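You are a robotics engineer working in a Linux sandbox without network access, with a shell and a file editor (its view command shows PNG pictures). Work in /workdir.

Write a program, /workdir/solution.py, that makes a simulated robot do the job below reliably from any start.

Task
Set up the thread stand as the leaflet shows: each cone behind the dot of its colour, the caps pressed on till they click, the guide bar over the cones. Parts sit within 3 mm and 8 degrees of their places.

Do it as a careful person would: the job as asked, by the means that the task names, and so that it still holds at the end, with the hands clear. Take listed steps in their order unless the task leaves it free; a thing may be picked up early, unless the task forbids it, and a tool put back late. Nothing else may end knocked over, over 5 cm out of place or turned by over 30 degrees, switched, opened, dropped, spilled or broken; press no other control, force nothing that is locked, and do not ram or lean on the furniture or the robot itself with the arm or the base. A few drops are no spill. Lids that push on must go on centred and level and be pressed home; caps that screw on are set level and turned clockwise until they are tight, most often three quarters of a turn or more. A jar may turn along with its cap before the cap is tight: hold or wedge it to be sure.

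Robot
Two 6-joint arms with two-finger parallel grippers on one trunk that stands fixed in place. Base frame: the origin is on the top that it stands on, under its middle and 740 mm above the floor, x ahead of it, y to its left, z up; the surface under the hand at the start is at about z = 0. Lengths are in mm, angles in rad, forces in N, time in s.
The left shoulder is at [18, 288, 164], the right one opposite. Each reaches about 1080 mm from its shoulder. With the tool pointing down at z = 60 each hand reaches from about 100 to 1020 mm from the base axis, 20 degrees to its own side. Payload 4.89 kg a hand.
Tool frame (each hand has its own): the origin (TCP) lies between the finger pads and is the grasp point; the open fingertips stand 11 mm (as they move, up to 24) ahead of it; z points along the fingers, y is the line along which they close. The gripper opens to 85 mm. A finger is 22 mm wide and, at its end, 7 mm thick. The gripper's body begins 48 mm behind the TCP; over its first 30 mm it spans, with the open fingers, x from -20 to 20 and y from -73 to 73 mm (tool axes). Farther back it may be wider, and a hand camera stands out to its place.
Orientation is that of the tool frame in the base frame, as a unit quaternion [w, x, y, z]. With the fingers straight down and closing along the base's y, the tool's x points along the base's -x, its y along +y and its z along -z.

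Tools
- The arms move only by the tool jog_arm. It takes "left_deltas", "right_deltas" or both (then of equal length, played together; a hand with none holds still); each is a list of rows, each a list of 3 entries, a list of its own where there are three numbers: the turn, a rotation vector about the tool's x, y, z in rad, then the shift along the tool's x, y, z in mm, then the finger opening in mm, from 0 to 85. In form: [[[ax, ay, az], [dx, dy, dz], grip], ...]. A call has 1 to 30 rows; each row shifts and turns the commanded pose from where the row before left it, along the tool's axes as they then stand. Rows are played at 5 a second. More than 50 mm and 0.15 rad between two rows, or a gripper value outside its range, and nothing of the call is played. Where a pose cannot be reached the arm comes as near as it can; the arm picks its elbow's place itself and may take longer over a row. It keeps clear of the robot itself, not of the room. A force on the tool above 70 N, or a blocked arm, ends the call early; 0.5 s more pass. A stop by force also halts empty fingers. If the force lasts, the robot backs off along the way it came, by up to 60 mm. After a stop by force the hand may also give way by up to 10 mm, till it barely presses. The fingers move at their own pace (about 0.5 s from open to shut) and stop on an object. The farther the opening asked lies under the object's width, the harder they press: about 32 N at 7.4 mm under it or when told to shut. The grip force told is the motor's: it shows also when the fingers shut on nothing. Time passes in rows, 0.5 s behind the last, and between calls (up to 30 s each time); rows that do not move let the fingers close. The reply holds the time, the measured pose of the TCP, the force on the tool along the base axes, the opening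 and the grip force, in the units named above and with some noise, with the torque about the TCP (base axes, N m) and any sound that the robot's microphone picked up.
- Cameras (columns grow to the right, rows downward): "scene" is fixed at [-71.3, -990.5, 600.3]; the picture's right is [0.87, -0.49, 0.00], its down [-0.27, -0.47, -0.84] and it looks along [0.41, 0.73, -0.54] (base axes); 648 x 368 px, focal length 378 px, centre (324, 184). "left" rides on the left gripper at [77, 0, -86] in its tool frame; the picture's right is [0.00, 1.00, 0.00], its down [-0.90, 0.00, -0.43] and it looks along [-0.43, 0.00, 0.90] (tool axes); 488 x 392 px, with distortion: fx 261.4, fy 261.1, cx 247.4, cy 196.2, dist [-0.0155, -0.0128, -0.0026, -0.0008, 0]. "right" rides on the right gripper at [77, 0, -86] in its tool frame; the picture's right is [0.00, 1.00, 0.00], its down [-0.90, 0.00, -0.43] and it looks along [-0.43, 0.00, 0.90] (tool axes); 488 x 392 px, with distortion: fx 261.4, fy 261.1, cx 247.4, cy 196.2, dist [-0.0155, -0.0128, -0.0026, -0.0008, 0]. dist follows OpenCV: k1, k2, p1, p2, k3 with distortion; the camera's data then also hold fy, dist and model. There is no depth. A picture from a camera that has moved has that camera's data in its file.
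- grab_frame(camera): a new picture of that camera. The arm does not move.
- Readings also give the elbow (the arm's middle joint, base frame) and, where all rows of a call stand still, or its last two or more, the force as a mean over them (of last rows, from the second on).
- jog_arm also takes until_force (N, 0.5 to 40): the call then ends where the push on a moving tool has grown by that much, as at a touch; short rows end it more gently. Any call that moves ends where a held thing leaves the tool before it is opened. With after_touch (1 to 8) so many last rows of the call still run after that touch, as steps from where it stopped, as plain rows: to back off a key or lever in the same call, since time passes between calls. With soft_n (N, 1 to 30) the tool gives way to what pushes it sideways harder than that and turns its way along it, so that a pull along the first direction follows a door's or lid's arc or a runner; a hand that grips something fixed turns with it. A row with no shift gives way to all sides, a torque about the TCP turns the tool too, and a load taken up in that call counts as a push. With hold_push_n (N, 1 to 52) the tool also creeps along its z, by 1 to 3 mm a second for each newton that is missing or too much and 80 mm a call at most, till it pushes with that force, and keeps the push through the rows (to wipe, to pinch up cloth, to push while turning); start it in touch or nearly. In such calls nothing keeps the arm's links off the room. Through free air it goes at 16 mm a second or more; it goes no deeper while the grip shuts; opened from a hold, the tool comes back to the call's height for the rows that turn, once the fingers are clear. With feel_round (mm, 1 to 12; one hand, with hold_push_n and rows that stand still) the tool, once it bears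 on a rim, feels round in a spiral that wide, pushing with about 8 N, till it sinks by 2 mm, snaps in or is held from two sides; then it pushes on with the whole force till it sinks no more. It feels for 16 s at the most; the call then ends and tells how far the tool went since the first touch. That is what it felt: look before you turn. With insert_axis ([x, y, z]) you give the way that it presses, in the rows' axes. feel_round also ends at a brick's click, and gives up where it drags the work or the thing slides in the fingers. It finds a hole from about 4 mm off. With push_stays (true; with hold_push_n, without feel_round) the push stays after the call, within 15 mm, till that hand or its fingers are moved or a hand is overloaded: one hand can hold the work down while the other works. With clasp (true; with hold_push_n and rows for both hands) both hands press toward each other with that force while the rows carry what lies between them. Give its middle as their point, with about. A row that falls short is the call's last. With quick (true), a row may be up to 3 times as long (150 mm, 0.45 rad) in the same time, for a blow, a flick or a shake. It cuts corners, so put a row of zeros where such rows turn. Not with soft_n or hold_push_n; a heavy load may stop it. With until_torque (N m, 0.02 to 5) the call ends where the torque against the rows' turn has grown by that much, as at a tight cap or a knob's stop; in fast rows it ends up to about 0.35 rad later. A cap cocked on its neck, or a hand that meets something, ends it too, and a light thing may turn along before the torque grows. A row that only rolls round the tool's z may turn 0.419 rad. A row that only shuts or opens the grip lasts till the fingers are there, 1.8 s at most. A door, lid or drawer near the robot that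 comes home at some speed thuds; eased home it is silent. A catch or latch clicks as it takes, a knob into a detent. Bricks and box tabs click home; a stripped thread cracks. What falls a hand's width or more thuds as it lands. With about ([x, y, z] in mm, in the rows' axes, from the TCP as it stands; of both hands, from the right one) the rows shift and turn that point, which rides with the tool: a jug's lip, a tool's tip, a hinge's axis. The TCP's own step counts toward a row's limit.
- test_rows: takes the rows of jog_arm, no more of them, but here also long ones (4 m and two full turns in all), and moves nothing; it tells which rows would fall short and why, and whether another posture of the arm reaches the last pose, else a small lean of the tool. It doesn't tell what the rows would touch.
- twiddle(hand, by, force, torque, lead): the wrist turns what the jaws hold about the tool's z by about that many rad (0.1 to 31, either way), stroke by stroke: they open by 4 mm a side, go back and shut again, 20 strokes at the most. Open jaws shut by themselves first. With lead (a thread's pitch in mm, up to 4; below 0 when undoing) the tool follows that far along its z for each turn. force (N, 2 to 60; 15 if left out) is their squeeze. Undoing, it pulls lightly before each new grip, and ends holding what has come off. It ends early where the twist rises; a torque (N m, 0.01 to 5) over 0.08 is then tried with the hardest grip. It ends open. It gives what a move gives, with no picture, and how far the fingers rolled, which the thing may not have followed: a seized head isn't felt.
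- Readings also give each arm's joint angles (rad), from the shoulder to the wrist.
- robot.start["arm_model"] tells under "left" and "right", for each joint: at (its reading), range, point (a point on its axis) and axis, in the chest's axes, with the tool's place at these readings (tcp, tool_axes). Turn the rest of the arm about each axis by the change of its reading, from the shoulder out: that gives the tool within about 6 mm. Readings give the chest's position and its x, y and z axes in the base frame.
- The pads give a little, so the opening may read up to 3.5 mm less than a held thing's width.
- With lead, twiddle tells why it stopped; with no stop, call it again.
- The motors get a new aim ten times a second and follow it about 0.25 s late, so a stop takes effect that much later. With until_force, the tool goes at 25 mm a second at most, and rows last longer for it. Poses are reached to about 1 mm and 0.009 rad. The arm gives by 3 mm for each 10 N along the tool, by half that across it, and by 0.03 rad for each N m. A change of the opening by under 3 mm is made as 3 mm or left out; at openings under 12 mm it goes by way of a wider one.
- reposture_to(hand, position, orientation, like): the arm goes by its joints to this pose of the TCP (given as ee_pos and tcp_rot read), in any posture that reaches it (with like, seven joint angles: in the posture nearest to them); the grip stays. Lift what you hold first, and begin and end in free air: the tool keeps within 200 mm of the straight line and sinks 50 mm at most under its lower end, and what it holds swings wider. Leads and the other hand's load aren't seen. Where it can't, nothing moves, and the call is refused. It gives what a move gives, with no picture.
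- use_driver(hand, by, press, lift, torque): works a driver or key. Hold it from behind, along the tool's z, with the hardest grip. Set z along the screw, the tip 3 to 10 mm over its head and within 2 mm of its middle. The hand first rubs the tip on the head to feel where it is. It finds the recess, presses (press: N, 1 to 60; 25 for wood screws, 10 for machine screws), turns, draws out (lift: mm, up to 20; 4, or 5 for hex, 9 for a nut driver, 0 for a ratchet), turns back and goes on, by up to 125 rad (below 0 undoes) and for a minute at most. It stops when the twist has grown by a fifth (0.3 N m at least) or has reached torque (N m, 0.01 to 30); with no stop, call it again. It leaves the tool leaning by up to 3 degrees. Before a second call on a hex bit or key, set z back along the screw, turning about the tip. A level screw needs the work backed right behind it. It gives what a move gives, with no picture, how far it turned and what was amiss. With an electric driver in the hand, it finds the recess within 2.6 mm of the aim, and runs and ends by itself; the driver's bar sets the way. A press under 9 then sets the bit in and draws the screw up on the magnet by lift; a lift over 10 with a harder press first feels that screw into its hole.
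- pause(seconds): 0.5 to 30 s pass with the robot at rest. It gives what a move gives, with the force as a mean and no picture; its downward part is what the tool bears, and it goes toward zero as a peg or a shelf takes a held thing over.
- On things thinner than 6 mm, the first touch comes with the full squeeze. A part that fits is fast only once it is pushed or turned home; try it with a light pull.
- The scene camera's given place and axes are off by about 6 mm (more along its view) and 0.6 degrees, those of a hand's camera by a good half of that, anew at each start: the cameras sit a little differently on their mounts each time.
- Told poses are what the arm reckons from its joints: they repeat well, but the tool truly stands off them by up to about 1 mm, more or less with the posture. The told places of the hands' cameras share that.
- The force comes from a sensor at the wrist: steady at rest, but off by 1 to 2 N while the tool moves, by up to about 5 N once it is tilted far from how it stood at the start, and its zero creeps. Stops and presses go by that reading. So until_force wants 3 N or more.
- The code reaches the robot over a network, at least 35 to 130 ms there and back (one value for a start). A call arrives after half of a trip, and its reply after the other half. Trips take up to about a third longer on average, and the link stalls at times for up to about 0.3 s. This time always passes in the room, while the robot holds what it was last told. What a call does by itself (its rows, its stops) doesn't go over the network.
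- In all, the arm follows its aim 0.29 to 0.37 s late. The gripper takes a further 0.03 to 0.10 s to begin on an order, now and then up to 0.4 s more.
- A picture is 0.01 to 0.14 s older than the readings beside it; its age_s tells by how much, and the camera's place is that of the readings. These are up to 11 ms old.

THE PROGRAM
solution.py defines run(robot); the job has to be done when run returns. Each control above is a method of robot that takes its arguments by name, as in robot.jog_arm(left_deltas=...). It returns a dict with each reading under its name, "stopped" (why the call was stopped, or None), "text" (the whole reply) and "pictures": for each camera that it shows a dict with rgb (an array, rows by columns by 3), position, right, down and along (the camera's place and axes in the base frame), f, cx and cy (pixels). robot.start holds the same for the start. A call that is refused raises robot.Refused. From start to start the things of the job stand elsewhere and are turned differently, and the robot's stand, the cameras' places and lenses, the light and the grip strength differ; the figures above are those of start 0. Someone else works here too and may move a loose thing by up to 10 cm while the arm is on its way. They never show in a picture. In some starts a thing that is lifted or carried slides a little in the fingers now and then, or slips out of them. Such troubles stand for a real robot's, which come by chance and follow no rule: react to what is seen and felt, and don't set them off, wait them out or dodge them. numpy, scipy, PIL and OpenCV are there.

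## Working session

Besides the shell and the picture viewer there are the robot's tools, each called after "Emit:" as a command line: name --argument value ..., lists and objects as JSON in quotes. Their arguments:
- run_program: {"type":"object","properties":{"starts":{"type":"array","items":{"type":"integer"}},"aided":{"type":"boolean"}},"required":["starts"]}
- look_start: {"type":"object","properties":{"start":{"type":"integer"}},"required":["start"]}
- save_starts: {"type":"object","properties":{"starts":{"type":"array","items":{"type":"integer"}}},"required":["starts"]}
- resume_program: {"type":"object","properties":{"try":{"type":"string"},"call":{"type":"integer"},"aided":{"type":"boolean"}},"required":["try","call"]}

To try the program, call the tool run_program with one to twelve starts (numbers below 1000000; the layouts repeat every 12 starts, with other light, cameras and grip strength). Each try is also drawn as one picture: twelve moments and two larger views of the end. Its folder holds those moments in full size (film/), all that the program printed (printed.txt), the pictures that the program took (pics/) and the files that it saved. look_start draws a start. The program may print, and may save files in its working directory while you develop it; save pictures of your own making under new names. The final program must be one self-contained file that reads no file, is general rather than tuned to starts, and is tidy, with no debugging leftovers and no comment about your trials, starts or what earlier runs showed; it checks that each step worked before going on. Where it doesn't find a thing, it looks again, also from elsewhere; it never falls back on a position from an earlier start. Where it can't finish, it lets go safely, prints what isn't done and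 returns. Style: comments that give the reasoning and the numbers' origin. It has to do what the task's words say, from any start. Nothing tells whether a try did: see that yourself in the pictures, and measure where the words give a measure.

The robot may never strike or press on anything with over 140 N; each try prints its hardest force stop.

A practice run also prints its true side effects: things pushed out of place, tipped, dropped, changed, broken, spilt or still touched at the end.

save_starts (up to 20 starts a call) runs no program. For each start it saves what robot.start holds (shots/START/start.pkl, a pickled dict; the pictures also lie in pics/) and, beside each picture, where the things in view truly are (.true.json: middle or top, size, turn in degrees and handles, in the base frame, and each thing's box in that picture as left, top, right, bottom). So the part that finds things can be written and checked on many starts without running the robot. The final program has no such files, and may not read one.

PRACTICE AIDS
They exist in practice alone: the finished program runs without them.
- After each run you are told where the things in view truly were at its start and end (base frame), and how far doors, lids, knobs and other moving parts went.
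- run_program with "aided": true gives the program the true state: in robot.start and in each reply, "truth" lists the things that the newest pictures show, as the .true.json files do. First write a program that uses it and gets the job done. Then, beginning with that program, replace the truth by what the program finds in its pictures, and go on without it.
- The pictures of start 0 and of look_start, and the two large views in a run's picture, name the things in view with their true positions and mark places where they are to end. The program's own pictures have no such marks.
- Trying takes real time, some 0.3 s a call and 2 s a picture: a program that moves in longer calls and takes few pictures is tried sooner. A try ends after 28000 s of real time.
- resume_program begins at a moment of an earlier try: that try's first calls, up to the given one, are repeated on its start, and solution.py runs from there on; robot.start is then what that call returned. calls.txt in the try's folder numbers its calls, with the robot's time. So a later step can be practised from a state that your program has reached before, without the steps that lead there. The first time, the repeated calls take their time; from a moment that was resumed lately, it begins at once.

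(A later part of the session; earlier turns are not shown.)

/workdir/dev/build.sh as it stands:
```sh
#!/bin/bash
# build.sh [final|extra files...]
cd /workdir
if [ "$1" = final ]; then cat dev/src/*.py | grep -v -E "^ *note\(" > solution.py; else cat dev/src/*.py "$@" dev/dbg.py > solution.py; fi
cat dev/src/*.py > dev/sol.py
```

Emit:
resume_program --try "040_start82" --call 284

```text
start 82: the program ran to its end; ended at 559 s after 300 calls; force stops 0; side effects: none; picture: runs/048_start82/film.png
truly, at the start (base frame, mm): thread stand base middle [338.0, -37.0, 74.0], turned -98.0 degrees; felt pad middle [203.0, 309.0, 5.0], turned 84.0 degrees; cone holder middle [206.0, -573.0, 24.0], turned 105.0 degrees; yellow thread cone middle [393.0, -386.0, 53.0], turned -109.0 degrees; felt pad middle [486.0, 289.0, 5.0], turned -118.0 degrees; cone holder middle [176.0, -357.0, 24.0], turned 95.0 degrees; green thread cone middle [485.0, 175.0, 53.0], turned -107.0 degrees; felt pad middle [431.0, 397.0, 5.0], turned -133.0 degrees; cone holder middle [40.0, -101.0, 24.0], turned -123.0 degrees; red thread cone middle [362.0, -288.0, 53.0], turned -107.0 degrees; felt pad middle [289.0, 399.0, 5.0], turned 112.0 degrees; cone holder middle [497.0, -453.0, 24.0], turned 0.0 degrees; blue thread cone middle [381.0, 274.0, 53.0], turned -65.0 degrees; square mast middle [331.0, -526.0, 111.0], turned -95.0 degrees; thread guide bar middle [174.0, 3.0, 13.0], turned -96.0 degrees; spool cap middle [279.0, 304.0, 8.0], turned -95.0 degrees
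truly, at the end (base frame, mm): thread stand base middle [338.0, -37.0, 74.0], turned -98.0 degrees; felt pad middle [324.0, -78.0, 23.0], turned 104.0 degrees; cone holder middle [348.0, 91.0, 51.0], turned 137.0 degrees; yellow thread cone middle [393.0, -386.0, 53.0], turned -109.0 degrees; felt pad middle [312.0, -162.0, 23.0], turned -155.0 degrees; cone holder middle [324.0, -78.0, 51.0], turned 109.0 degrees; green thread cone middle [485.0, 175.0, 53.0], turned -107.0 degrees; felt pad middle [348.0, 91.0, 23.0], turned -160.0 degrees; cone holder middle [313.0, -162.0, 51.0], turned 174.0 degrees; red thread cone middle [362.0, -288.0, 53.0], turned -107.0 degrees; felt pad middle [337.0, 7.0, 23.0], turned 102.0 degrees; cone holder middle [336.0, 6.0, 51.0], turned 5.0 degrees; blue thread cone middle [381.0, 274.0, 53.0], turned -65.0 degrees; square mast middle [331.0, -526.0, 111.0], turned -95.0 degrees; thread guide bar middle [174.0, 3.0, 13.0], turned -96.0 degrees; spool cap middle [279.0, 304.0, 8.0], turned -95.0 degrees
[ 191.19617225 -447.20813397    0.        ]
Trying again: the holder is not where it was.
Not done: end of test. Still to fit: blue, red, green, yellow, cap, cap, cap, cap, mast, bar
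cpu 23
```

```bash
cd /workdir; dev/build.sh; df -h . | tail -1
```

```text
/dev/vda        252G   13G   69G  16% /
```

Emit:
run_program --starts '[83,84,85,86,87,88,89,90,91,92,93,94]'

```text
start 83: the program ran to its end; ended at 724 s after 636 calls; force stops 0; side effects: none; picture: runs/049_start83/film.png
truly, at the start (base frame, mm): thread stand base middle [406.0, -87.0, 74.0], turned -90.0 degrees; cone holder middle [534.0, -222.0, 24.0], turned -67.0 degrees; yellow thread cone middle [460.0, -404.0, 53.0], turned -84.0 degrees; felt pad middle [215.0, 320.0, 5.0], turned 106.0 degrees; cone holder middle [275.0, -226.0, 24.0], turned 51.0 degrees; green thread cone middle [444.0, 143.0, 53.0], turned -81.0 degrees; felt pad middle [299.0, 333.0, 5.0], turned 162.0 degrees; red thread cone middle [409.0, -319.0, 53.0], turned -99.0 degrees; felt pad middle [519.0, 268.0, 5.0], turned 39.0 degrees; cone holder middle [192.0, -545.0, 24.0], turned 21.0 degrees; blue thread cone middle [429.0, 233.0, 53.0], turned -92.0 degrees; square mast middle [566.0, -416.0, 111.0], turned -121.0 degrees; thread guide bar middle [235.0, -5.0, 13.0], turned -101.0 degrees; spool cap middle [262.0, 240.0, 8.0], turned -117.0 degrees; spool cap middle [387.0, -409.0, 8.0], turned -91.0 degrees; spool cap middle [323.0, 185.0, 8.0], turned -82.0 degrees
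truly, at the end (base frame, mm): thread stand base middle [406.0, -87.0, 74.0], turned -90.0 degrees; felt pad middle [397.0, 40.0, 22.0], turned 44.0 degrees; cone holder middle [398.0, -130.0, 50.0], turned -73.0 degrees; yellow thread cone middle [397.0, 40.0, 83.0], turned -69.0 degrees; felt pad middle [397.0, -45.0, 22.0], turned 122.0 degrees; cone holder middle [399.0, -214.0, 50.0], turned 36.0 degrees; green thread cone middle [398.0, -46.0, 83.0], turned -65.0 degrees; felt pad middle [398.0, -130.0, 22.0], turned 169.0 degrees; red thread cone middle [398.0, -129.0, 83.0], turned -99.0 degrees; felt pad middle [398.0, -214.0, 22.0], turned -12.0 degrees; blue thread cone middle [398.0, -215.0, 83.0], turned -137.0 degrees; square mast middle [451.0, -87.0, 123.0], turned -90.0 degrees; thread guide bar middle [422.0, -87.0, 220.0], turned -90.0 degrees; spool cap middle [397.0, 40.0, 145.0], turned -114.0 degrees; spool cap middle [398.0, -130.0, 145.0], turned -68.0 degrees; spool cap middle [398.0, -45.0, 145.0], turned -67.0 degrees
Trying again: the fingers shut to 41.9 mm on the pad.
The thread stand is set up.
cpu 31

start 84: the program ran to its end; ended at 672 s after 588 calls; force stops 0; side effects: none; picture: runs/049_start84/film.png
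truly, at the start (base frame, mm): thread stand base middle [367.0, -152.0, 74.0], turned -89.0 degrees; felt pad middle [329.0, 262.0, 5.0], turned -35.0 degrees; cone holder middle [168.0, -341.0, 24.0], turned -46.0 degrees; yellow thread cone middle [427.0, -454.0, 53.0], turned -82.0 degrees; cone holder middle [209.0, -501.0, 24.0], turned 82.0 degrees; green thread cone middle [433.0, 91.0, 53.0], turned -98.0 degrees; felt pad middle [520.0, 9.0, 5.0], turned -113.0 degrees; cone holder middle [518.0, -214.0, 24.0], turned 158.0 degrees; red thread cone middle [485.0, -336.0, 53.0], turned -86.0 degrees; cone holder middle [234.0, -661.0, 24.0], turned -59.0 degrees; blue thread cone middle [509.0, 205.0, 53.0], turned 41.0 degrees; square mast middle [557.0, -550.0, 111.0], turned -121.0 degrees; thread guide bar middle [197.0, -147.0, 13.0], turned -78.0 degrees; spool cap middle [339.0, 182.0, 8.0], turned -88.0 degrees; spool cap middle [341.0, -485.0, 8.0], turned 39.0 degrees; spool cap middle [357.0, 70.0, 8.0], turned -70.0 degrees
truly, at the end (base frame, mm): thread stand base middle [367.0, -152.0, 74.0], turned -89.0 degrees; felt pad middle [357.0, -109.0, 22.0], turned -38.0 degrees; yellow thread cone middle [356.0, -23.0, 83.0], turned -65.0 degrees; felt pad middle [360.0, -194.0, 22.0], turned -129.0 degrees; green thread cone middle [358.0, -109.0, 83.0], turned -126.0 degrees; felt pad middle [362.0, -279.0, 22.0], turned -135.0 degrees; cone holder middle [362.0, -279.0, 50.0], turned 157.0 degrees; red thread cone middle [359.0, -194.0, 83.0], turned -85.0 degrees; felt pad middle [356.0, -25.0, 22.0], turned -17.0 degrees; blue thread cone middle [361.0, -278.0, 83.0], turned -3.0 degrees; square mast middle [411.0, -150.0, 123.0],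 turned -89.0 degrees; thread guide bar middle [383.0, -151.0, 220.0], turned -89.0 degrees; spool cap middle [358.0, -109.0, 145.0], turned -68.0 degrees; spool cap middle [356.0, -24.0, 145.0], turned 70.0 degrees; spool cap middle [360.0, -194.0, 145.0], turned -112.0 degrees; spool cap middle [362.0, -279.0, 145.0], turned -111.0 degrees
The thread stand is set up.
cpu 26

start 85: the program ran to its end; ended at 903 s after 686 calls; force stops 0; side effects: none; picture: runs/049_start85/film.png
truly, at the start (base frame, mm): thread stand base middle [356.0, 100.0, 74.0], turned -91.0 degrees; felt pad middle [253.0, 482.0, 5.0], turned -179.0 degrees; cone holder middle [306.0, -405.0, 24.0], turned 149.0 degrees; yellow thread cone middle [418.0, -219.0, 53.0], turned -114.0 degrees; felt pad middle [351.0, 496.0, 5.0], turned 3.0 degrees; cone holder middle [113.0, 1.0, 24.0], turned -65.0 degrees; green thread cone middle [469.0, 330.0, 53.0], turned -4.0 degrees; felt pad middle [511.0, 243.0, 5.0], turned -28.0 degrees; cone holder middle [246.0, -249.0, 24.0], turned -95.0 degrees; red thread cone middle [487.0, -25.0, 53.0], turned -170.0 degrees; cone holder middle [148.0, -109.0, 24.0], turned -95.0 degrees; blue thread cone middle [478.0, 434.0, 53.0], turned -143.0 degrees; square mast middle [355.0, -318.0, 111.0], turned -99.0 degrees; thread guide bar middle [222.0, 139.0, 13.0], turned 91.0 degrees; spool cap middle [258.0, 359.0, 8.0], turned -124.0 degrees; spool cap middle [331.0, -221.0, 8.0], turned -125.0 degrees
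truly, at the end (base frame, mm): thread stand base middle [356.0, 100.0, 74.0], turned -91.0 degrees; felt pad middle [347.0, 58.0, 22.0], turned -179.0 degrees; yellow thread cone middle [351.0, 228.0, 83.0], turned -70.0 degrees; felt pad middle [349.0, 142.0, 22.0], turned -26.0 degrees; green thread cone middle [349.0, 142.0, 83.0], turned -11.0 degrees; felt pad middle [345.0, -28.0, 22.0], turned -16.0 degrees; red thread cone middle [346.0, 59.0, 83.0], turned -144.0 degrees; felt pad middle [351.0, 227.0, 22.0], turned 21.0 degrees; blue thread cone middle [345.0, -28.0, 83.0], turned -159.0 degrees; square mast middle [401.0, 98.0, 123.0], turned -91.0 degrees; thread guide bar middle [372.0, 99.0, 220.0], turned -91.0 degrees; spool cap middle [351.0, 227.0, 145.0], turned -122.0 degrees; spool cap middle [347.0, 57.0, 145.0], turned -109.0 degrees; spool cap middle [349.0, 142.0, 145.0], turned -81.0 degrees; spool cap middle [345.0, -27.0, 145.0], turned -108.0 degrees
Trying again: the red slipped out of the fingers.
Trying again: the red slipped out of the fingers.
Trying again: the green slipped out of the fingers.
The thread stand is set up.
cpu 49

start 86: the program ran to its end; ended at 706 s after 620 calls; force stops 0; side effects: none; picture: runs/049_start86/film.png
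truly, at the start (base frame, mm): thread stand base middle [385.0, -100.0, 74.0], turned -97.0 degrees; felt pad middle [338.0, 287.0, 5.0], turned -4.0 degrees; cone holder middle [128.0, -557.0, 24.0], turned -135.0 degrees; yellow thread cone middle [524.0, -378.0, 53.0], turned -74.0 degrees; felt pad middle [545.0, 342.0, 5.0], turned 83.0 degrees; cone holder middle [382.0, -600.0, 24.0], turned 108.0 degrees; green thread cone middle [501.0, 139.0, 53.0], turned -80.0 degrees; felt pad middle [216.0, 361.0, 5.0], turned -27.0 degrees; cone holder middle [157.0, -282.0, 24.0], turned 22.0 degrees; red thread cone middle [425.0, -373.0, 53.0], turned -80.0 degrees; felt pad middle [130.0, 170.0, 5.0], turned 11.0 degrees; cone holder middle [568.0, -470.0, 24.0], turned 87.0 degrees; blue thread cone middle [479.0, 239.0, 53.0], turned -146.0 degrees; square mast middle [395.0, -510.0, 111.0], turned -98.0 degrees; thread guide bar middle [233.0, -58.0, 13.0], turned -91.0 degrees; spool cap middle [251.0, 174.0, 8.0], turned -109.0 degrees
truly, at the end (base frame, mm): thread stand base middle [385.0, -101.0, 74.0], turned -97.0 degrees; felt pad middle [372.0, -142.0, 22.0], turned -13.0 degrees; yellow thread cone middle [393.0, 26.0, 83.0], turned -82.0 degrees; felt pad middle [381.0, -57.0, 22.0], turned 73.0 degrees; green thread cone middle [381.0, -58.0, 83.0], turned -72.0 degrees; felt pad middle [391.0, 27.0, 22.0], turned -23.0 degrees; cone holder middle [362.0, -226.0, 50.0], turned -37.0 degrees; red thread cone middle [372.0, -143.0, 83.0], turned -71.0 degrees; felt pad middle [362.0, -227.0, 22.0], turned 48.0 degrees; cone holder middle [372.0, -142.0, 50.0], turned 108.0 degrees; blue thread cone middle [362.0, -226.0, 83.0], turned 163.0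 degrees; square mast middle [429.0, -106.0, 123.0], turned -97.0 degrees; thread guide bar middle [401.0, -103.0, 220.0], turned -97.0 degrees; spool cap middle [391.0, 27.0, 145.0], turned -116.0 degrees; spool cap middle [372.0, -142.0, 145.0], turned -130.0 degrees; spool cap middle [382.0, -57.0, 145.0], turned -118.0 degrees
The thread stand is set up.
cpu 27

start 87: the program ran to its end; ended at 818 s after 632 calls; force stops 0; side effects: none; picture: runs/049_start87/film.png
truly, at the start (base frame, mm): thread stand base middle [390.0, 21.0, 74.0], turned -88.0 degrees; felt pad middle [194.0, 419.0, 5.0], turned -10.0 degrees; cone holder middle [408.0, -201.0, 24.0], turned 84.0 degrees; yellow thread cone middle [413.0, -355.0, 53.0], turned -119.0 degrees; felt pad middle [335.0, 412.0, 5.0], turned 12.0 degrees; cone holder middle [449.0, -558.0, 24.0], turned 130.0 degrees; green thread cone middle [429.0, 252.0, 53.0], turned -160.0 degrees; felt pad middle [511.0, 80.0, 5.0], turned 2.0 degrees; cone holder middle [278.0, -373.0, 24.0], turned -165.0 degrees; red thread cone middle [510.0, -222.0, 53.0], turned -74.0 degrees; felt pad middle [159.0, 237.0, 5.0], turned 75.0 degrees; cone holder middle [390.0, -480.0, 24.0], turned 33.0 degrees; blue thread cone middle [545.0, 322.0, 53.0], turned -123.0 degrees; square mast middle [526.0, -400.0, 111.0], turned -122.0 degrees; thread guide bar middle [218.0, -77.0, 13.0], turned -111.0 degrees; spool cap middle [265.0, 264.0, 8.0], turned -71.0 degrees
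truly, at the end (base frame, mm): thread stand base middle [390.0, 21.0, 74.0], turned -88.0 degrees; felt pad middle [378.0, 149.0, 22.0], turned -14.0 degrees; cone holder middle [386.0, -107.0, 50.0], turned 83.0 degrees; yellow thread cone middle [378.0, 149.0, 83.0], turned -112.0 degrees; felt pad middle [380.0, 63.0, 22.0], turned -3.0 degrees; green thread cone middle [381.0, 63.0, 83.0], turned -158.0 degrees; felt pad middle [385.0, -107.0, 22.0], turned 14.0 degrees; red thread cone middle [383.0, -21.0, 83.0], turned -73.0 degrees; blue thread cone middle [386.0, -108.0, 83.0], turned -121.0 degrees; square mast middle [435.0, 22.0, 123.0], turned -88.0 degrees; thread guide bar middle [407.0, 21.0, 220.0], turned -88.0 degrees; spool cap middle [379.0, 148.0, 145.0], turned -68.0 degrees; spool cap middle [386.0, -107.0, 145.0], turned -89.0 degrees; spool cap middle [381.0, 63.0, 145.0], turned -94.0 degrees; spool cap middle [383.0, -22.0, 145.0], turned -109.0 degrees; mast holder middle [526.0, -400.0, 18.0], turned -122.0 degrees
Trying again: the bar does not go in.
The thread stand is set up.
cpu 35

start 88: the program ran to its end; ended at 662 s after 611 calls; force stops 0; side effects: none; picture: runs/049_start88/film.png
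truly, at the start (base frame, mm): thread stand base middle [379.0, -84.0, 74.0], turned -85.0 degrees; felt pad middle [402.0, 323.0, 5.0], turned 38.0 degrees; cone holder middle [102.0, -134.0, 24.0], turned 2.0 degrees; yellow thread cone middle [505.0, -403.0, 53.0], turned -96.0 degrees; felt pad middle [219.0, 363.0, 5.0], turned 121.0 degrees; cone holder middle [305.0, -543.0, 24.0], turned 90.0 degrees; green thread cone middle [431.0, 144.0, 53.0], turned -91.0 degrees; felt pad middle [130.0, -16.0, 5.0], turned 55.0 degrees; cone holder middle [219.0, -437.0, 24.0], turned -153.0 degrees; red thread cone middle [402.0, -352.0, 53.0], turned -87.0 degrees; felt pad middle [195.0, 128.0, 5.0], turned -126.0 degrees; cone holder middle [149.0, -223.0, 24.0], turned -60.0 degrees; blue thread cone middle [453.0, 227.0, 53.0], turned -117.0 degrees; square mast middle [549.0, -515.0, 111.0], turned -59.0 degrees; thread guide bar middle [245.0, -100.0, 13.0], turned -90.0 degrees; spool cap middle [323.0, 206.0, 8.0], turned -91.0 degrees
truly, at the end (base frame, mm): thread stand base middle [379.0, -84.0, 74.0], turned -85.0 degrees; felt pad middle [369.0, -43.0, 22.0], turned 49.0 degrees; yellow thread cone middle [360.0, 43.0, 83.0], turned -76.0 degrees; felt pad middle [361.0, 43.0, 22.0], turned 140.0 degrees; green thread cone middle [367.0, -44.0, 83.0], turned -71.0 degrees; felt pad middle [382.0, -213.0, 22.0], turned 27.0 degrees; red thread cone middle [374.0, -128.0, 83.0], turned -83.0 degrees; felt pad middle [374.0, -127.0, 22.0], turned 176.0 degrees; cone holder middle [381.0, -212.0, 50.0], turned -56.0 degrees; blue thread cone middle [382.0, -212.0, 83.0], turned -160.0 degrees; square mast middle [424.0, -81.0, 123.0], turned 5.0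 degrees; thread guide bar middle [396.0, -83.0, 220.0], turned -85.0 degrees; spool cap middle [368.0, -42.0, 145.0], turned -70.0 degrees; spool cap middle [361.0, 42.0, 145.0], turned -95.0 degrees; spool cap middle [375.0, -127.0, 145.0], turned -71.0 degrees; spool cap middle [381.0, -212.0, 145.0], turned -127.0 degrees
The thread stand is set up.
cpu 28

start 89: the program ran to its end; ended at 699 s after 494 calls; force stops 0; side effects: none; picture: runs/049_start89/film.png
truly, at the start (base frame, mm): thread stand base middle [420.0, 6.0, 74.0], turned -83.0 degrees; cone holder middle [244.0, -234.0, 24.0], turned 10.0 degrees; yellow thread cone middle [414.0, -315.0, 53.0], turned -95.0 degrees; felt pad middle [209.0, 428.0, 5.0], turned -164.0 degrees; cone holder middle [568.0, -337.0, 24.0], turned 134.0 degrees; green thread cone middle [518.0, 266.0, 53.0], turned -72.0 degrees; red thread cone middle [493.0, -226.0, 53.0], turned -10.0 degrees; felt pad middle [362.0, 475.0, 5.0], turned -15.0 degrees; cone holder middle [182.0, -352.0, 24.0], turned -81.0 degrees; blue thread cone middle [426.0, 304.0, 53.0], turned -54.0 degrees; square mast middle [452.0, -405.0, 111.0], turned -106.0 degrees; thread guide bar middle [256.0, 26.0, 13.0], turned -90.0 degrees; spool cap middle [328.0, 365.0, 8.0], turned -77.0 degrees; spool cap middle [339.0, -348.0, 8.0], turned 43.0 degrees; spool cap middle [303.0, 247.0, 8.0], turned -95.0 degrees; spool cap middle [221.0, -172.0, 8.0], turned -91.0 degrees
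truly, at the end (base frame, mm): thread stand base middle [420.0, 6.0, 74.0], turned -83.0 degrees; felt pad middle [418.0, -37.0, 22.0], turned -171.0 degrees; cone holder middle [428.0, -121.0, 50.0], turned 10.0 degrees; yellow thread cone middle [396.0, 132.0, 83.0], turned -88.0 degrees; felt pad middle [407.0, 47.0, 22.0], turned -158.0 degrees; green thread cone middle [407.0, 47.0, 83.0], turned -65.0 degrees; felt pad middle [427.0, -122.0, 22.0], turned -131.0 degrees; red thread cone middle [417.0, -38.0, 83.0], turned -3.0 degrees; felt pad middle [396.0, 131.0, 22.0], turned -39.0 degrees; blue thread cone middle [427.0, -122.0, 83.0], turned -46.0 degrees; square mast middle [464.0, 12.0, 123.0], turned -83.0 degrees; thread guide bar middle [436.0, 8.0, 220.0], turned -83.0 degrees; spool cap middle [407.0, 47.0, 145.0], turned -85.0 degrees; spool cap middle [396.0, 132.0, 145.0], turned 66.0 degrees; spool cap middle [417.0, -37.0, 145.0], turned -88.0 degrees; spool cap middle [428.0, -122.0, 145.0], turned -109.0 degrees
The thread stand is set up.
cpu 24

start 90: the program ran to its end; ended at 789 s after 897 calls; force stops 0; side effects: none; picture: runs/049_start90/film.png
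truly, at the start (base frame, mm): thread stand base middle [330.0, -50.0, 74.0], turned -90.0 degrees; cone holder middle [210.0, -323.0, 24.0], turned 38.0 degrees; yellow thread cone middle [494.0, -355.0, 53.0], turned -93.0 degrees; felt pad middle [493.0, 270.0, 5.0], turned -90.0 degrees; cone holder middle [439.0, -78.0, 24.0], turned -1.0 degrees; green thread cone middle [474.0, 65.0, 53.0], turned 0.0 degrees; red thread cone middle [390.0, -315.0, 53.0], turned -105.0 degrees; cone holder middle [219.0, -469.0, 24.0], turned 24.0 degrees; blue thread cone middle [367.0, 276.0, 53.0], turned -96.0 degrees; square mast middle [370.0, -471.0, 111.0], turned -101.0 degrees; spool cap middle [288.0, -358.0, 8.0], turned -106.0 degrees; spool cap middle [295.0, 175.0, 8.0], turned -77.0 degrees; spool cap middle [215.0, -249.0, 8.0], turned 27.0 degrees; leaflet middle [647.0, -23.0, 133.0], turned -89.0 degrees; mast holder middle [370.0, -471.0, 18.0], turned -101.0 degrees
truly, at the end (base frame, mm): thread stand base middle [330.0, -50.0, 74.0], turned -90.0 degrees; felt pad middle [321.0, 77.0, 22.0], turned -64.0 degrees; cone holder middle [322.0, -92.0, 50.0], turned 24.0 degrees; yellow thread cone middle [322.0, 78.0, 83.0], turned -92.0 degrees; felt pad middle [321.0, -92.0, 22.0], turned -91.0 degrees; cone holder middle [322.0, -177.0, 50.0], turned -16.0 degrees; green thread cone middle [322.0, -8.0, 83.0], turned -30.0 degrees; felt pad middle [322.0, -177.0, 22.0], turned 164.0 degrees; red thread cone middle [322.0, -92.0, 83.0], turned -105.0 degrees; felt pad middle [322.0, -8.0, 22.0], turned 30.0 degrees; blue thread cone middle [322.0, -177.0, 83.0], turned -96.0 degrees; square mast middle [375.0, -50.0, 123.0], turned -90.0 degrees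; thread guide bar middle [347.0, -50.0, 220.0], turned -90.0 degrees; spool cap middle [322.0, 78.0, 145.0], turned -112.0 degrees; spool cap middle [322.0, -92.0, 145.0], turned -111.0 degrees; spool cap middle [322.0, -7.0, 145.0], turned -47.0 degrees
Trying again: the cap is not where it was.
The thread stand is set up.
cpu 45

start 91: the program ran to its end; ended at 667 s after 590 calls; force stops 0; side effects: none; picture: runs/049_start91/film.png
truly, at the start (base frame, mm): thread stand base middle [386.0, -96.0, 74.0], turned -93.0 degrees; felt pad middle [343.0, 265.0, 5.0], turned 10.0 degrees; cone holder middle [187.0, -541.0, 24.0], turned -143.0 degrees; yellow thread cone middle [490.0, -423.0, 53.0], turned -92.0 degrees; felt pad middle [426.0, 390.0, 5.0], turned 5.0 degrees; cone holder middle [355.0, -549.0, 24.0], turned 118.0 degrees; green thread cone middle [485.0, 144.0, 53.0], turned -97.0 degrees; cone holder middle [262.0, -351.0, 24.0], turned -131.0 degrees; red thread cone middle [448.0, -325.0, 53.0], turned -85.0 degrees; felt pad middle [265.0, 86.0, 5.0], turned 100.0 degrees; cone holder middle [137.0, -282.0, 24.0], turned -80.0 degrees; blue thread cone middle [506.0, 237.0, 53.0], turned -103.0 degrees; square mast middle [447.0, -522.0, 111.0], turned -92.0 degrees; thread guide bar middle [228.0, -143.0, 13.0], turned -90.0 degrees; spool cap middle [335.0, -429.0, 8.0], turned -58.0 degrees; spool cap middle [357.0, 182.0, 8.0], turned -86.0 degrees
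truly, at the end (base frame, mm): thread stand base middle [386.0, -96.0, 74.0], turned -93.0 degrees; felt pad middle [376.0, -138.0, 22.0], turned 15.0 degrees; yellow thread cone middle [385.0, 33.0, 83.0], turned -80.0 degrees; felt pad middle [384.0, 32.0, 22.0], turned -19.0 degrees; green thread cone middle [379.0, -52.0, 83.0], turned -85.0 degrees; felt pad middle [380.0, -53.0, 22.0], turned -107.0 degrees; cone holder middle [371.0, -223.0, 50.0], turned -137.0 degrees; red thread cone middle [377.0, -137.0, 83.0], turned -88.0 degrees; felt pad middle [371.0, -223.0, 22.0], turned 50.0 degrees; cone holder middle [376.0, -137.0, 50.0], turned -146.0 degrees; blue thread cone middle [370.0, -223.0, 83.0], turned -150.0 degrees; square mast middle [431.0, -98.0, 123.0], turned -93.0 degrees; thread guide bar middle [403.0, -97.0, 220.0], turned -93.0 degrees; spool cap middle [385.0, 32.0, 145.0], turned -100.0 degrees; spool cap middle [376.0, -138.0, 145.0], turned -28.0 degrees; spool cap middle [380.0, -53.0, 145.0], turned -72.0 degrees
The thread stand is set up.
cpu 27

start 92: the program ran to its end; ended at 650 s after 596 calls; force stops 0; side effects: none; picture: runs/049_start92/film.png
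truly, at the start (base frame, mm): thread stand base middle [380.0, -100.0, 74.0], turned -90.0 degrees; cone holder middle [246.0, -408.0, 24.0], turned 139.0 degrees; yellow thread cone middle [462.0, -423.0, 53.0], turned -81.0 degrees; felt pad middle [499.0, -32.0, 5.0], turned -152.0 degrees; cone holder middle [409.0, -617.0, 24.0], turned -1.0 degrees; green thread cone middle [495.0, 109.0, 53.0], turned -102.0 degrees; red thread cone middle [402.0, -327.0, 53.0], turned -93.0 degrees; cone holder middle [566.0, -272.0, 24.0], turned 172.0 degrees; blue thread cone middle [499.0, 231.0, 53.0], turned -106.0 degrees; square mast middle [368.0, -535.0, 111.0], turned -90.0 degrees; thread guide bar middle [249.0, -17.0, 13.0], turned -87.0 degrees; spool cap middle [405.0, 189.0, 8.0], turned -59.0 degrees; spool cap middle [259.0, -298.0, 8.0], turned 165.0 degrees; spool cap middle [343.0, 139.0, 8.0], turned 19.0 degrees; spool cap middle [316.0, -317.0, 8.0], turned -85.0 degrees; leaflet middle [680.0, -7.0, 133.0], turned -81.0 degrees
truly, at the end (base frame, mm): thread stand base middle [380.0, -100.0, 74.0], turned -90.0 degrees; felt pad middle [371.0, 27.0, 22.0], turned 155.0 degrees; yellow thread cone middle [372.0, 28.0, 83.0], turned -66.0 degrees; felt pad middle [371.0, -227.0, 22.0], turned 176.0 degrees; green thread cone middle [371.0, -58.0, 83.0], turned -132.0 degrees; felt pad middle [372.0, -143.0, 22.0], turned -35.0 degrees; red thread cone middle [372.0, -142.0, 83.0], turned -93.0 degrees; felt pad middle [372.0, -58.0, 22.0], turned -12.0 degrees; cone holder middle [372.0, -228.0, 50.0], turned 178.0 degrees; blue thread cone middle [373.0, -227.0, 83.0], turned -151.0 degrees; square mast middle [425.0, -100.0, 123.0], turned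 -90.0 degrees; thread guide bar middle [397.0, -101.0, 220.0], turned -90.0 degrees; spool cap middle [372.0, 27.0, 145.0], turned -44.0 degrees; spool cap middle [372.0, -143.0, 145.0], turned 162.0 degrees; spool cap middle [372.0, -58.0, 145.0], turned 32.0 degrees; spool cap middle [372.0, -228.0, 145.0], turned -84.0 degrees
The thread stand is set up.
cpu 26

start 93: the program ran to its end; ended at 747 s after 699 calls; force stops 0; side effects: none; picture: runs/049_start93/film.png
truly, at the start (base frame, mm): thread stand base middle [371.0, -3.0, 74.0], turned -90.0 degrees; felt pad middle [248.0, 295.0, 5.0], turned 1.0 degrees; cone holder middle [524.0, -171.0, 24.0], turned -143.0 degrees; yellow thread cone middle [529.0, -285.0, 53.0], turned -65.0 degrees; felt pad middle [241.0, 372.0, 5.0], turned 172.0 degrees; green thread cone middle [446.0, 244.0, 53.0], turned 122.0 degrees; cone holder middle [538.0, -405.0, 24.0], turned -124.0 degrees; red thread cone middle [436.0, -236.0, 53.0], turned -79.0 degrees; felt pad middle [245.0, 212.0, 5.0], turned -102.0 degrees; cone holder middle [82.0, -232.0, 24.0], turned 85.0 degrees; blue thread cone middle [438.0, 381.0, 53.0], turned 68.0 degrees; square mast middle [399.0, -469.0, 111.0], turned -75.0 degrees; thread guide bar middle [199.0, -31.0, 13.0], turned -82.0 degrees; spool cap middle [330.0, 332.0, 8.0], turned -123.0 degrees; spool cap middle [320.0, -345.0, 8.0], turned -106.0 degrees; spool cap middle [365.0, 223.0, 8.0], turned -94.0 degrees
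truly, at the end (base frame, mm): thread stand base middle [371.0, -3.0, 74.0], turned -90.0 degrees; felt pad middle [363.0, 40.0, 22.0], turned 1.0 degrees; cone holder middle [362.0, -130.0, 50.0], turned 178.0 degrees; yellow thread cone middle [364.0, 125.0, 83.0], turned -65.0 degrees; felt pad middle [363.0, 124.0, 22.0], turned 166.0 degrees; green thread cone middle [363.0, 39.0, 83.0], turned 122.0 degrees; felt pad middle [362.0, -45.0, 22.0], turned -78.0 degrees; red thread cone middle [363.0, -45.0, 83.0], turned -79.0 degrees; felt pad middle [362.0, -131.0, 22.0], turned -85.0 degrees; blue thread cone middle [361.0, -130.0, 83.0], turned 54.0 degrees; square mast middle [415.0, -3.0, 123.0], turned -90.0 degrees; thread guide bar middle [387.0, -3.0, 220.0], turned -90.0 degrees; spool cap middle [363.0, 40.0, 145.0], turned -121.0 degrees; spool cap middle [363.0, 125.0, 145.0], turned -91.0 degrees; spool cap middle [363.0, -45.0, 145.0], turned -49.0 degrees; spool cap middle [363.0, -130.0, 145.0], turned -28.0 degrees
Trying again: the holder is not where it was.
The thread stand is set up.
cpu 37

start 94: the program ran to its end; ended at 713 s after 897 calls; force stops 0; side effects: none; picture: runs/049_start94/film.png
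truly, at the start (base frame, mm): thread stand base middle [338.0, -37.0, 74.0], turned -98.0 degrees; felt pad middle [203.0, 309.0, 5.0], turned 84.0 degrees; cone holder middle [206.0, -573.0, 24.0], turned 105.0 degrees; yellow thread cone middle [393.0, -386.0, 53.0], turned -109.0 degrees; felt pad middle [486.0, 289.0, 5.0], turned -118.0 degrees; cone holder middle [176.0, -357.0, 24.0], turned 95.0 degrees; green thread cone middle [485.0, 175.0, 53.0], turned -107.0 degrees; felt pad middle [431.0, 397.0, 5.0], turned -133.0 degrees; red thread cone middle [362.0, -288.0, 53.0], turned -107.0 degrees; felt pad middle [289.0, 399.0, 5.0], turned 112.0 degrees; cone holder middle [497.0, -453.0, 24.0], turned 0.0 degrees; blue thread cone middle [381.0, 274.0, 53.0], turned -65.0 degrees; square mast middle [331.0, -526.0, 111.0], turned -95.0 degrees; thread guide bar middle [174.0, 3.0, 13.0], turned -96.0 degrees; spool cap middle [279.0, 304.0, 8.0], turned -95.0 degrees; spool cap middle [187.0, -263.0, 8.0], turned -76.0 degrees
truly, at the end (base frame, mm): thread stand base middle [338.0, -37.0, 74.0], turned -98.0 degrees; felt pad middle [325.0, -79.0, 22.0], turned 103.0 degrees; cone holder middle [348.0, 90.0, 50.0], turned 136.0 degrees; yellow thread cone middle [348.0, 91.0, 83.0], turned -102.0 degrees; felt pad middle [312.0, -162.0, 22.0], turned -113.0 degrees; cone holder middle [313.0, -162.0, 50.0], turned 59.0 degrees; green thread cone middle [336.0, 7.0, 83.0], turned -100.0 degrees; felt pad middle [348.0, 90.0, 22.0], turned -154.0 degrees; cone holder middle [324.0, -78.0, 50.0], turned 171.0 degrees; red thread cone middle [324.0, -77.0, 83.0], turned -115.0 degrees; felt pad middle [336.0, 5.0, 22.0], turned 98.0 degrees;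 blue thread cone middle [312.0, -161.0, 83.0], turned -73.0 degrees; square mast middle [383.0, -43.0, 123.0], turned -98.0 degrees; thread guide bar middle [355.0, -39.0, 220.0], turned -98.0 degrees; spool cap middle [348.0, 90.0, 145.0], turned -103.0 degrees; spool cap middle [313.0, -162.0, 145.0], turned -99.0 degrees
The thread stand is set up.
cpu 41
```

```bash
cd /workdir && cat dev/build.sh && dev/build.sh final && python3 -m py_compile solution.py && awk 'length>120' solution.py | wc -l && wc -l solution.py && grep -n "note(" solution.py | head
```

```text
#!/bin/bash
# build.sh [final|extra files...]
cd /workdir
if [ "$1" = final ]; then cat dev/src/*.py | grep -v -E "^ *note\(" > solution.py; else cat dev/src/*.py "$@" dev/dbg.py > solution.py; fi
cat dev/src/*.py > dev/sol.py
0
1663 solution.py
```

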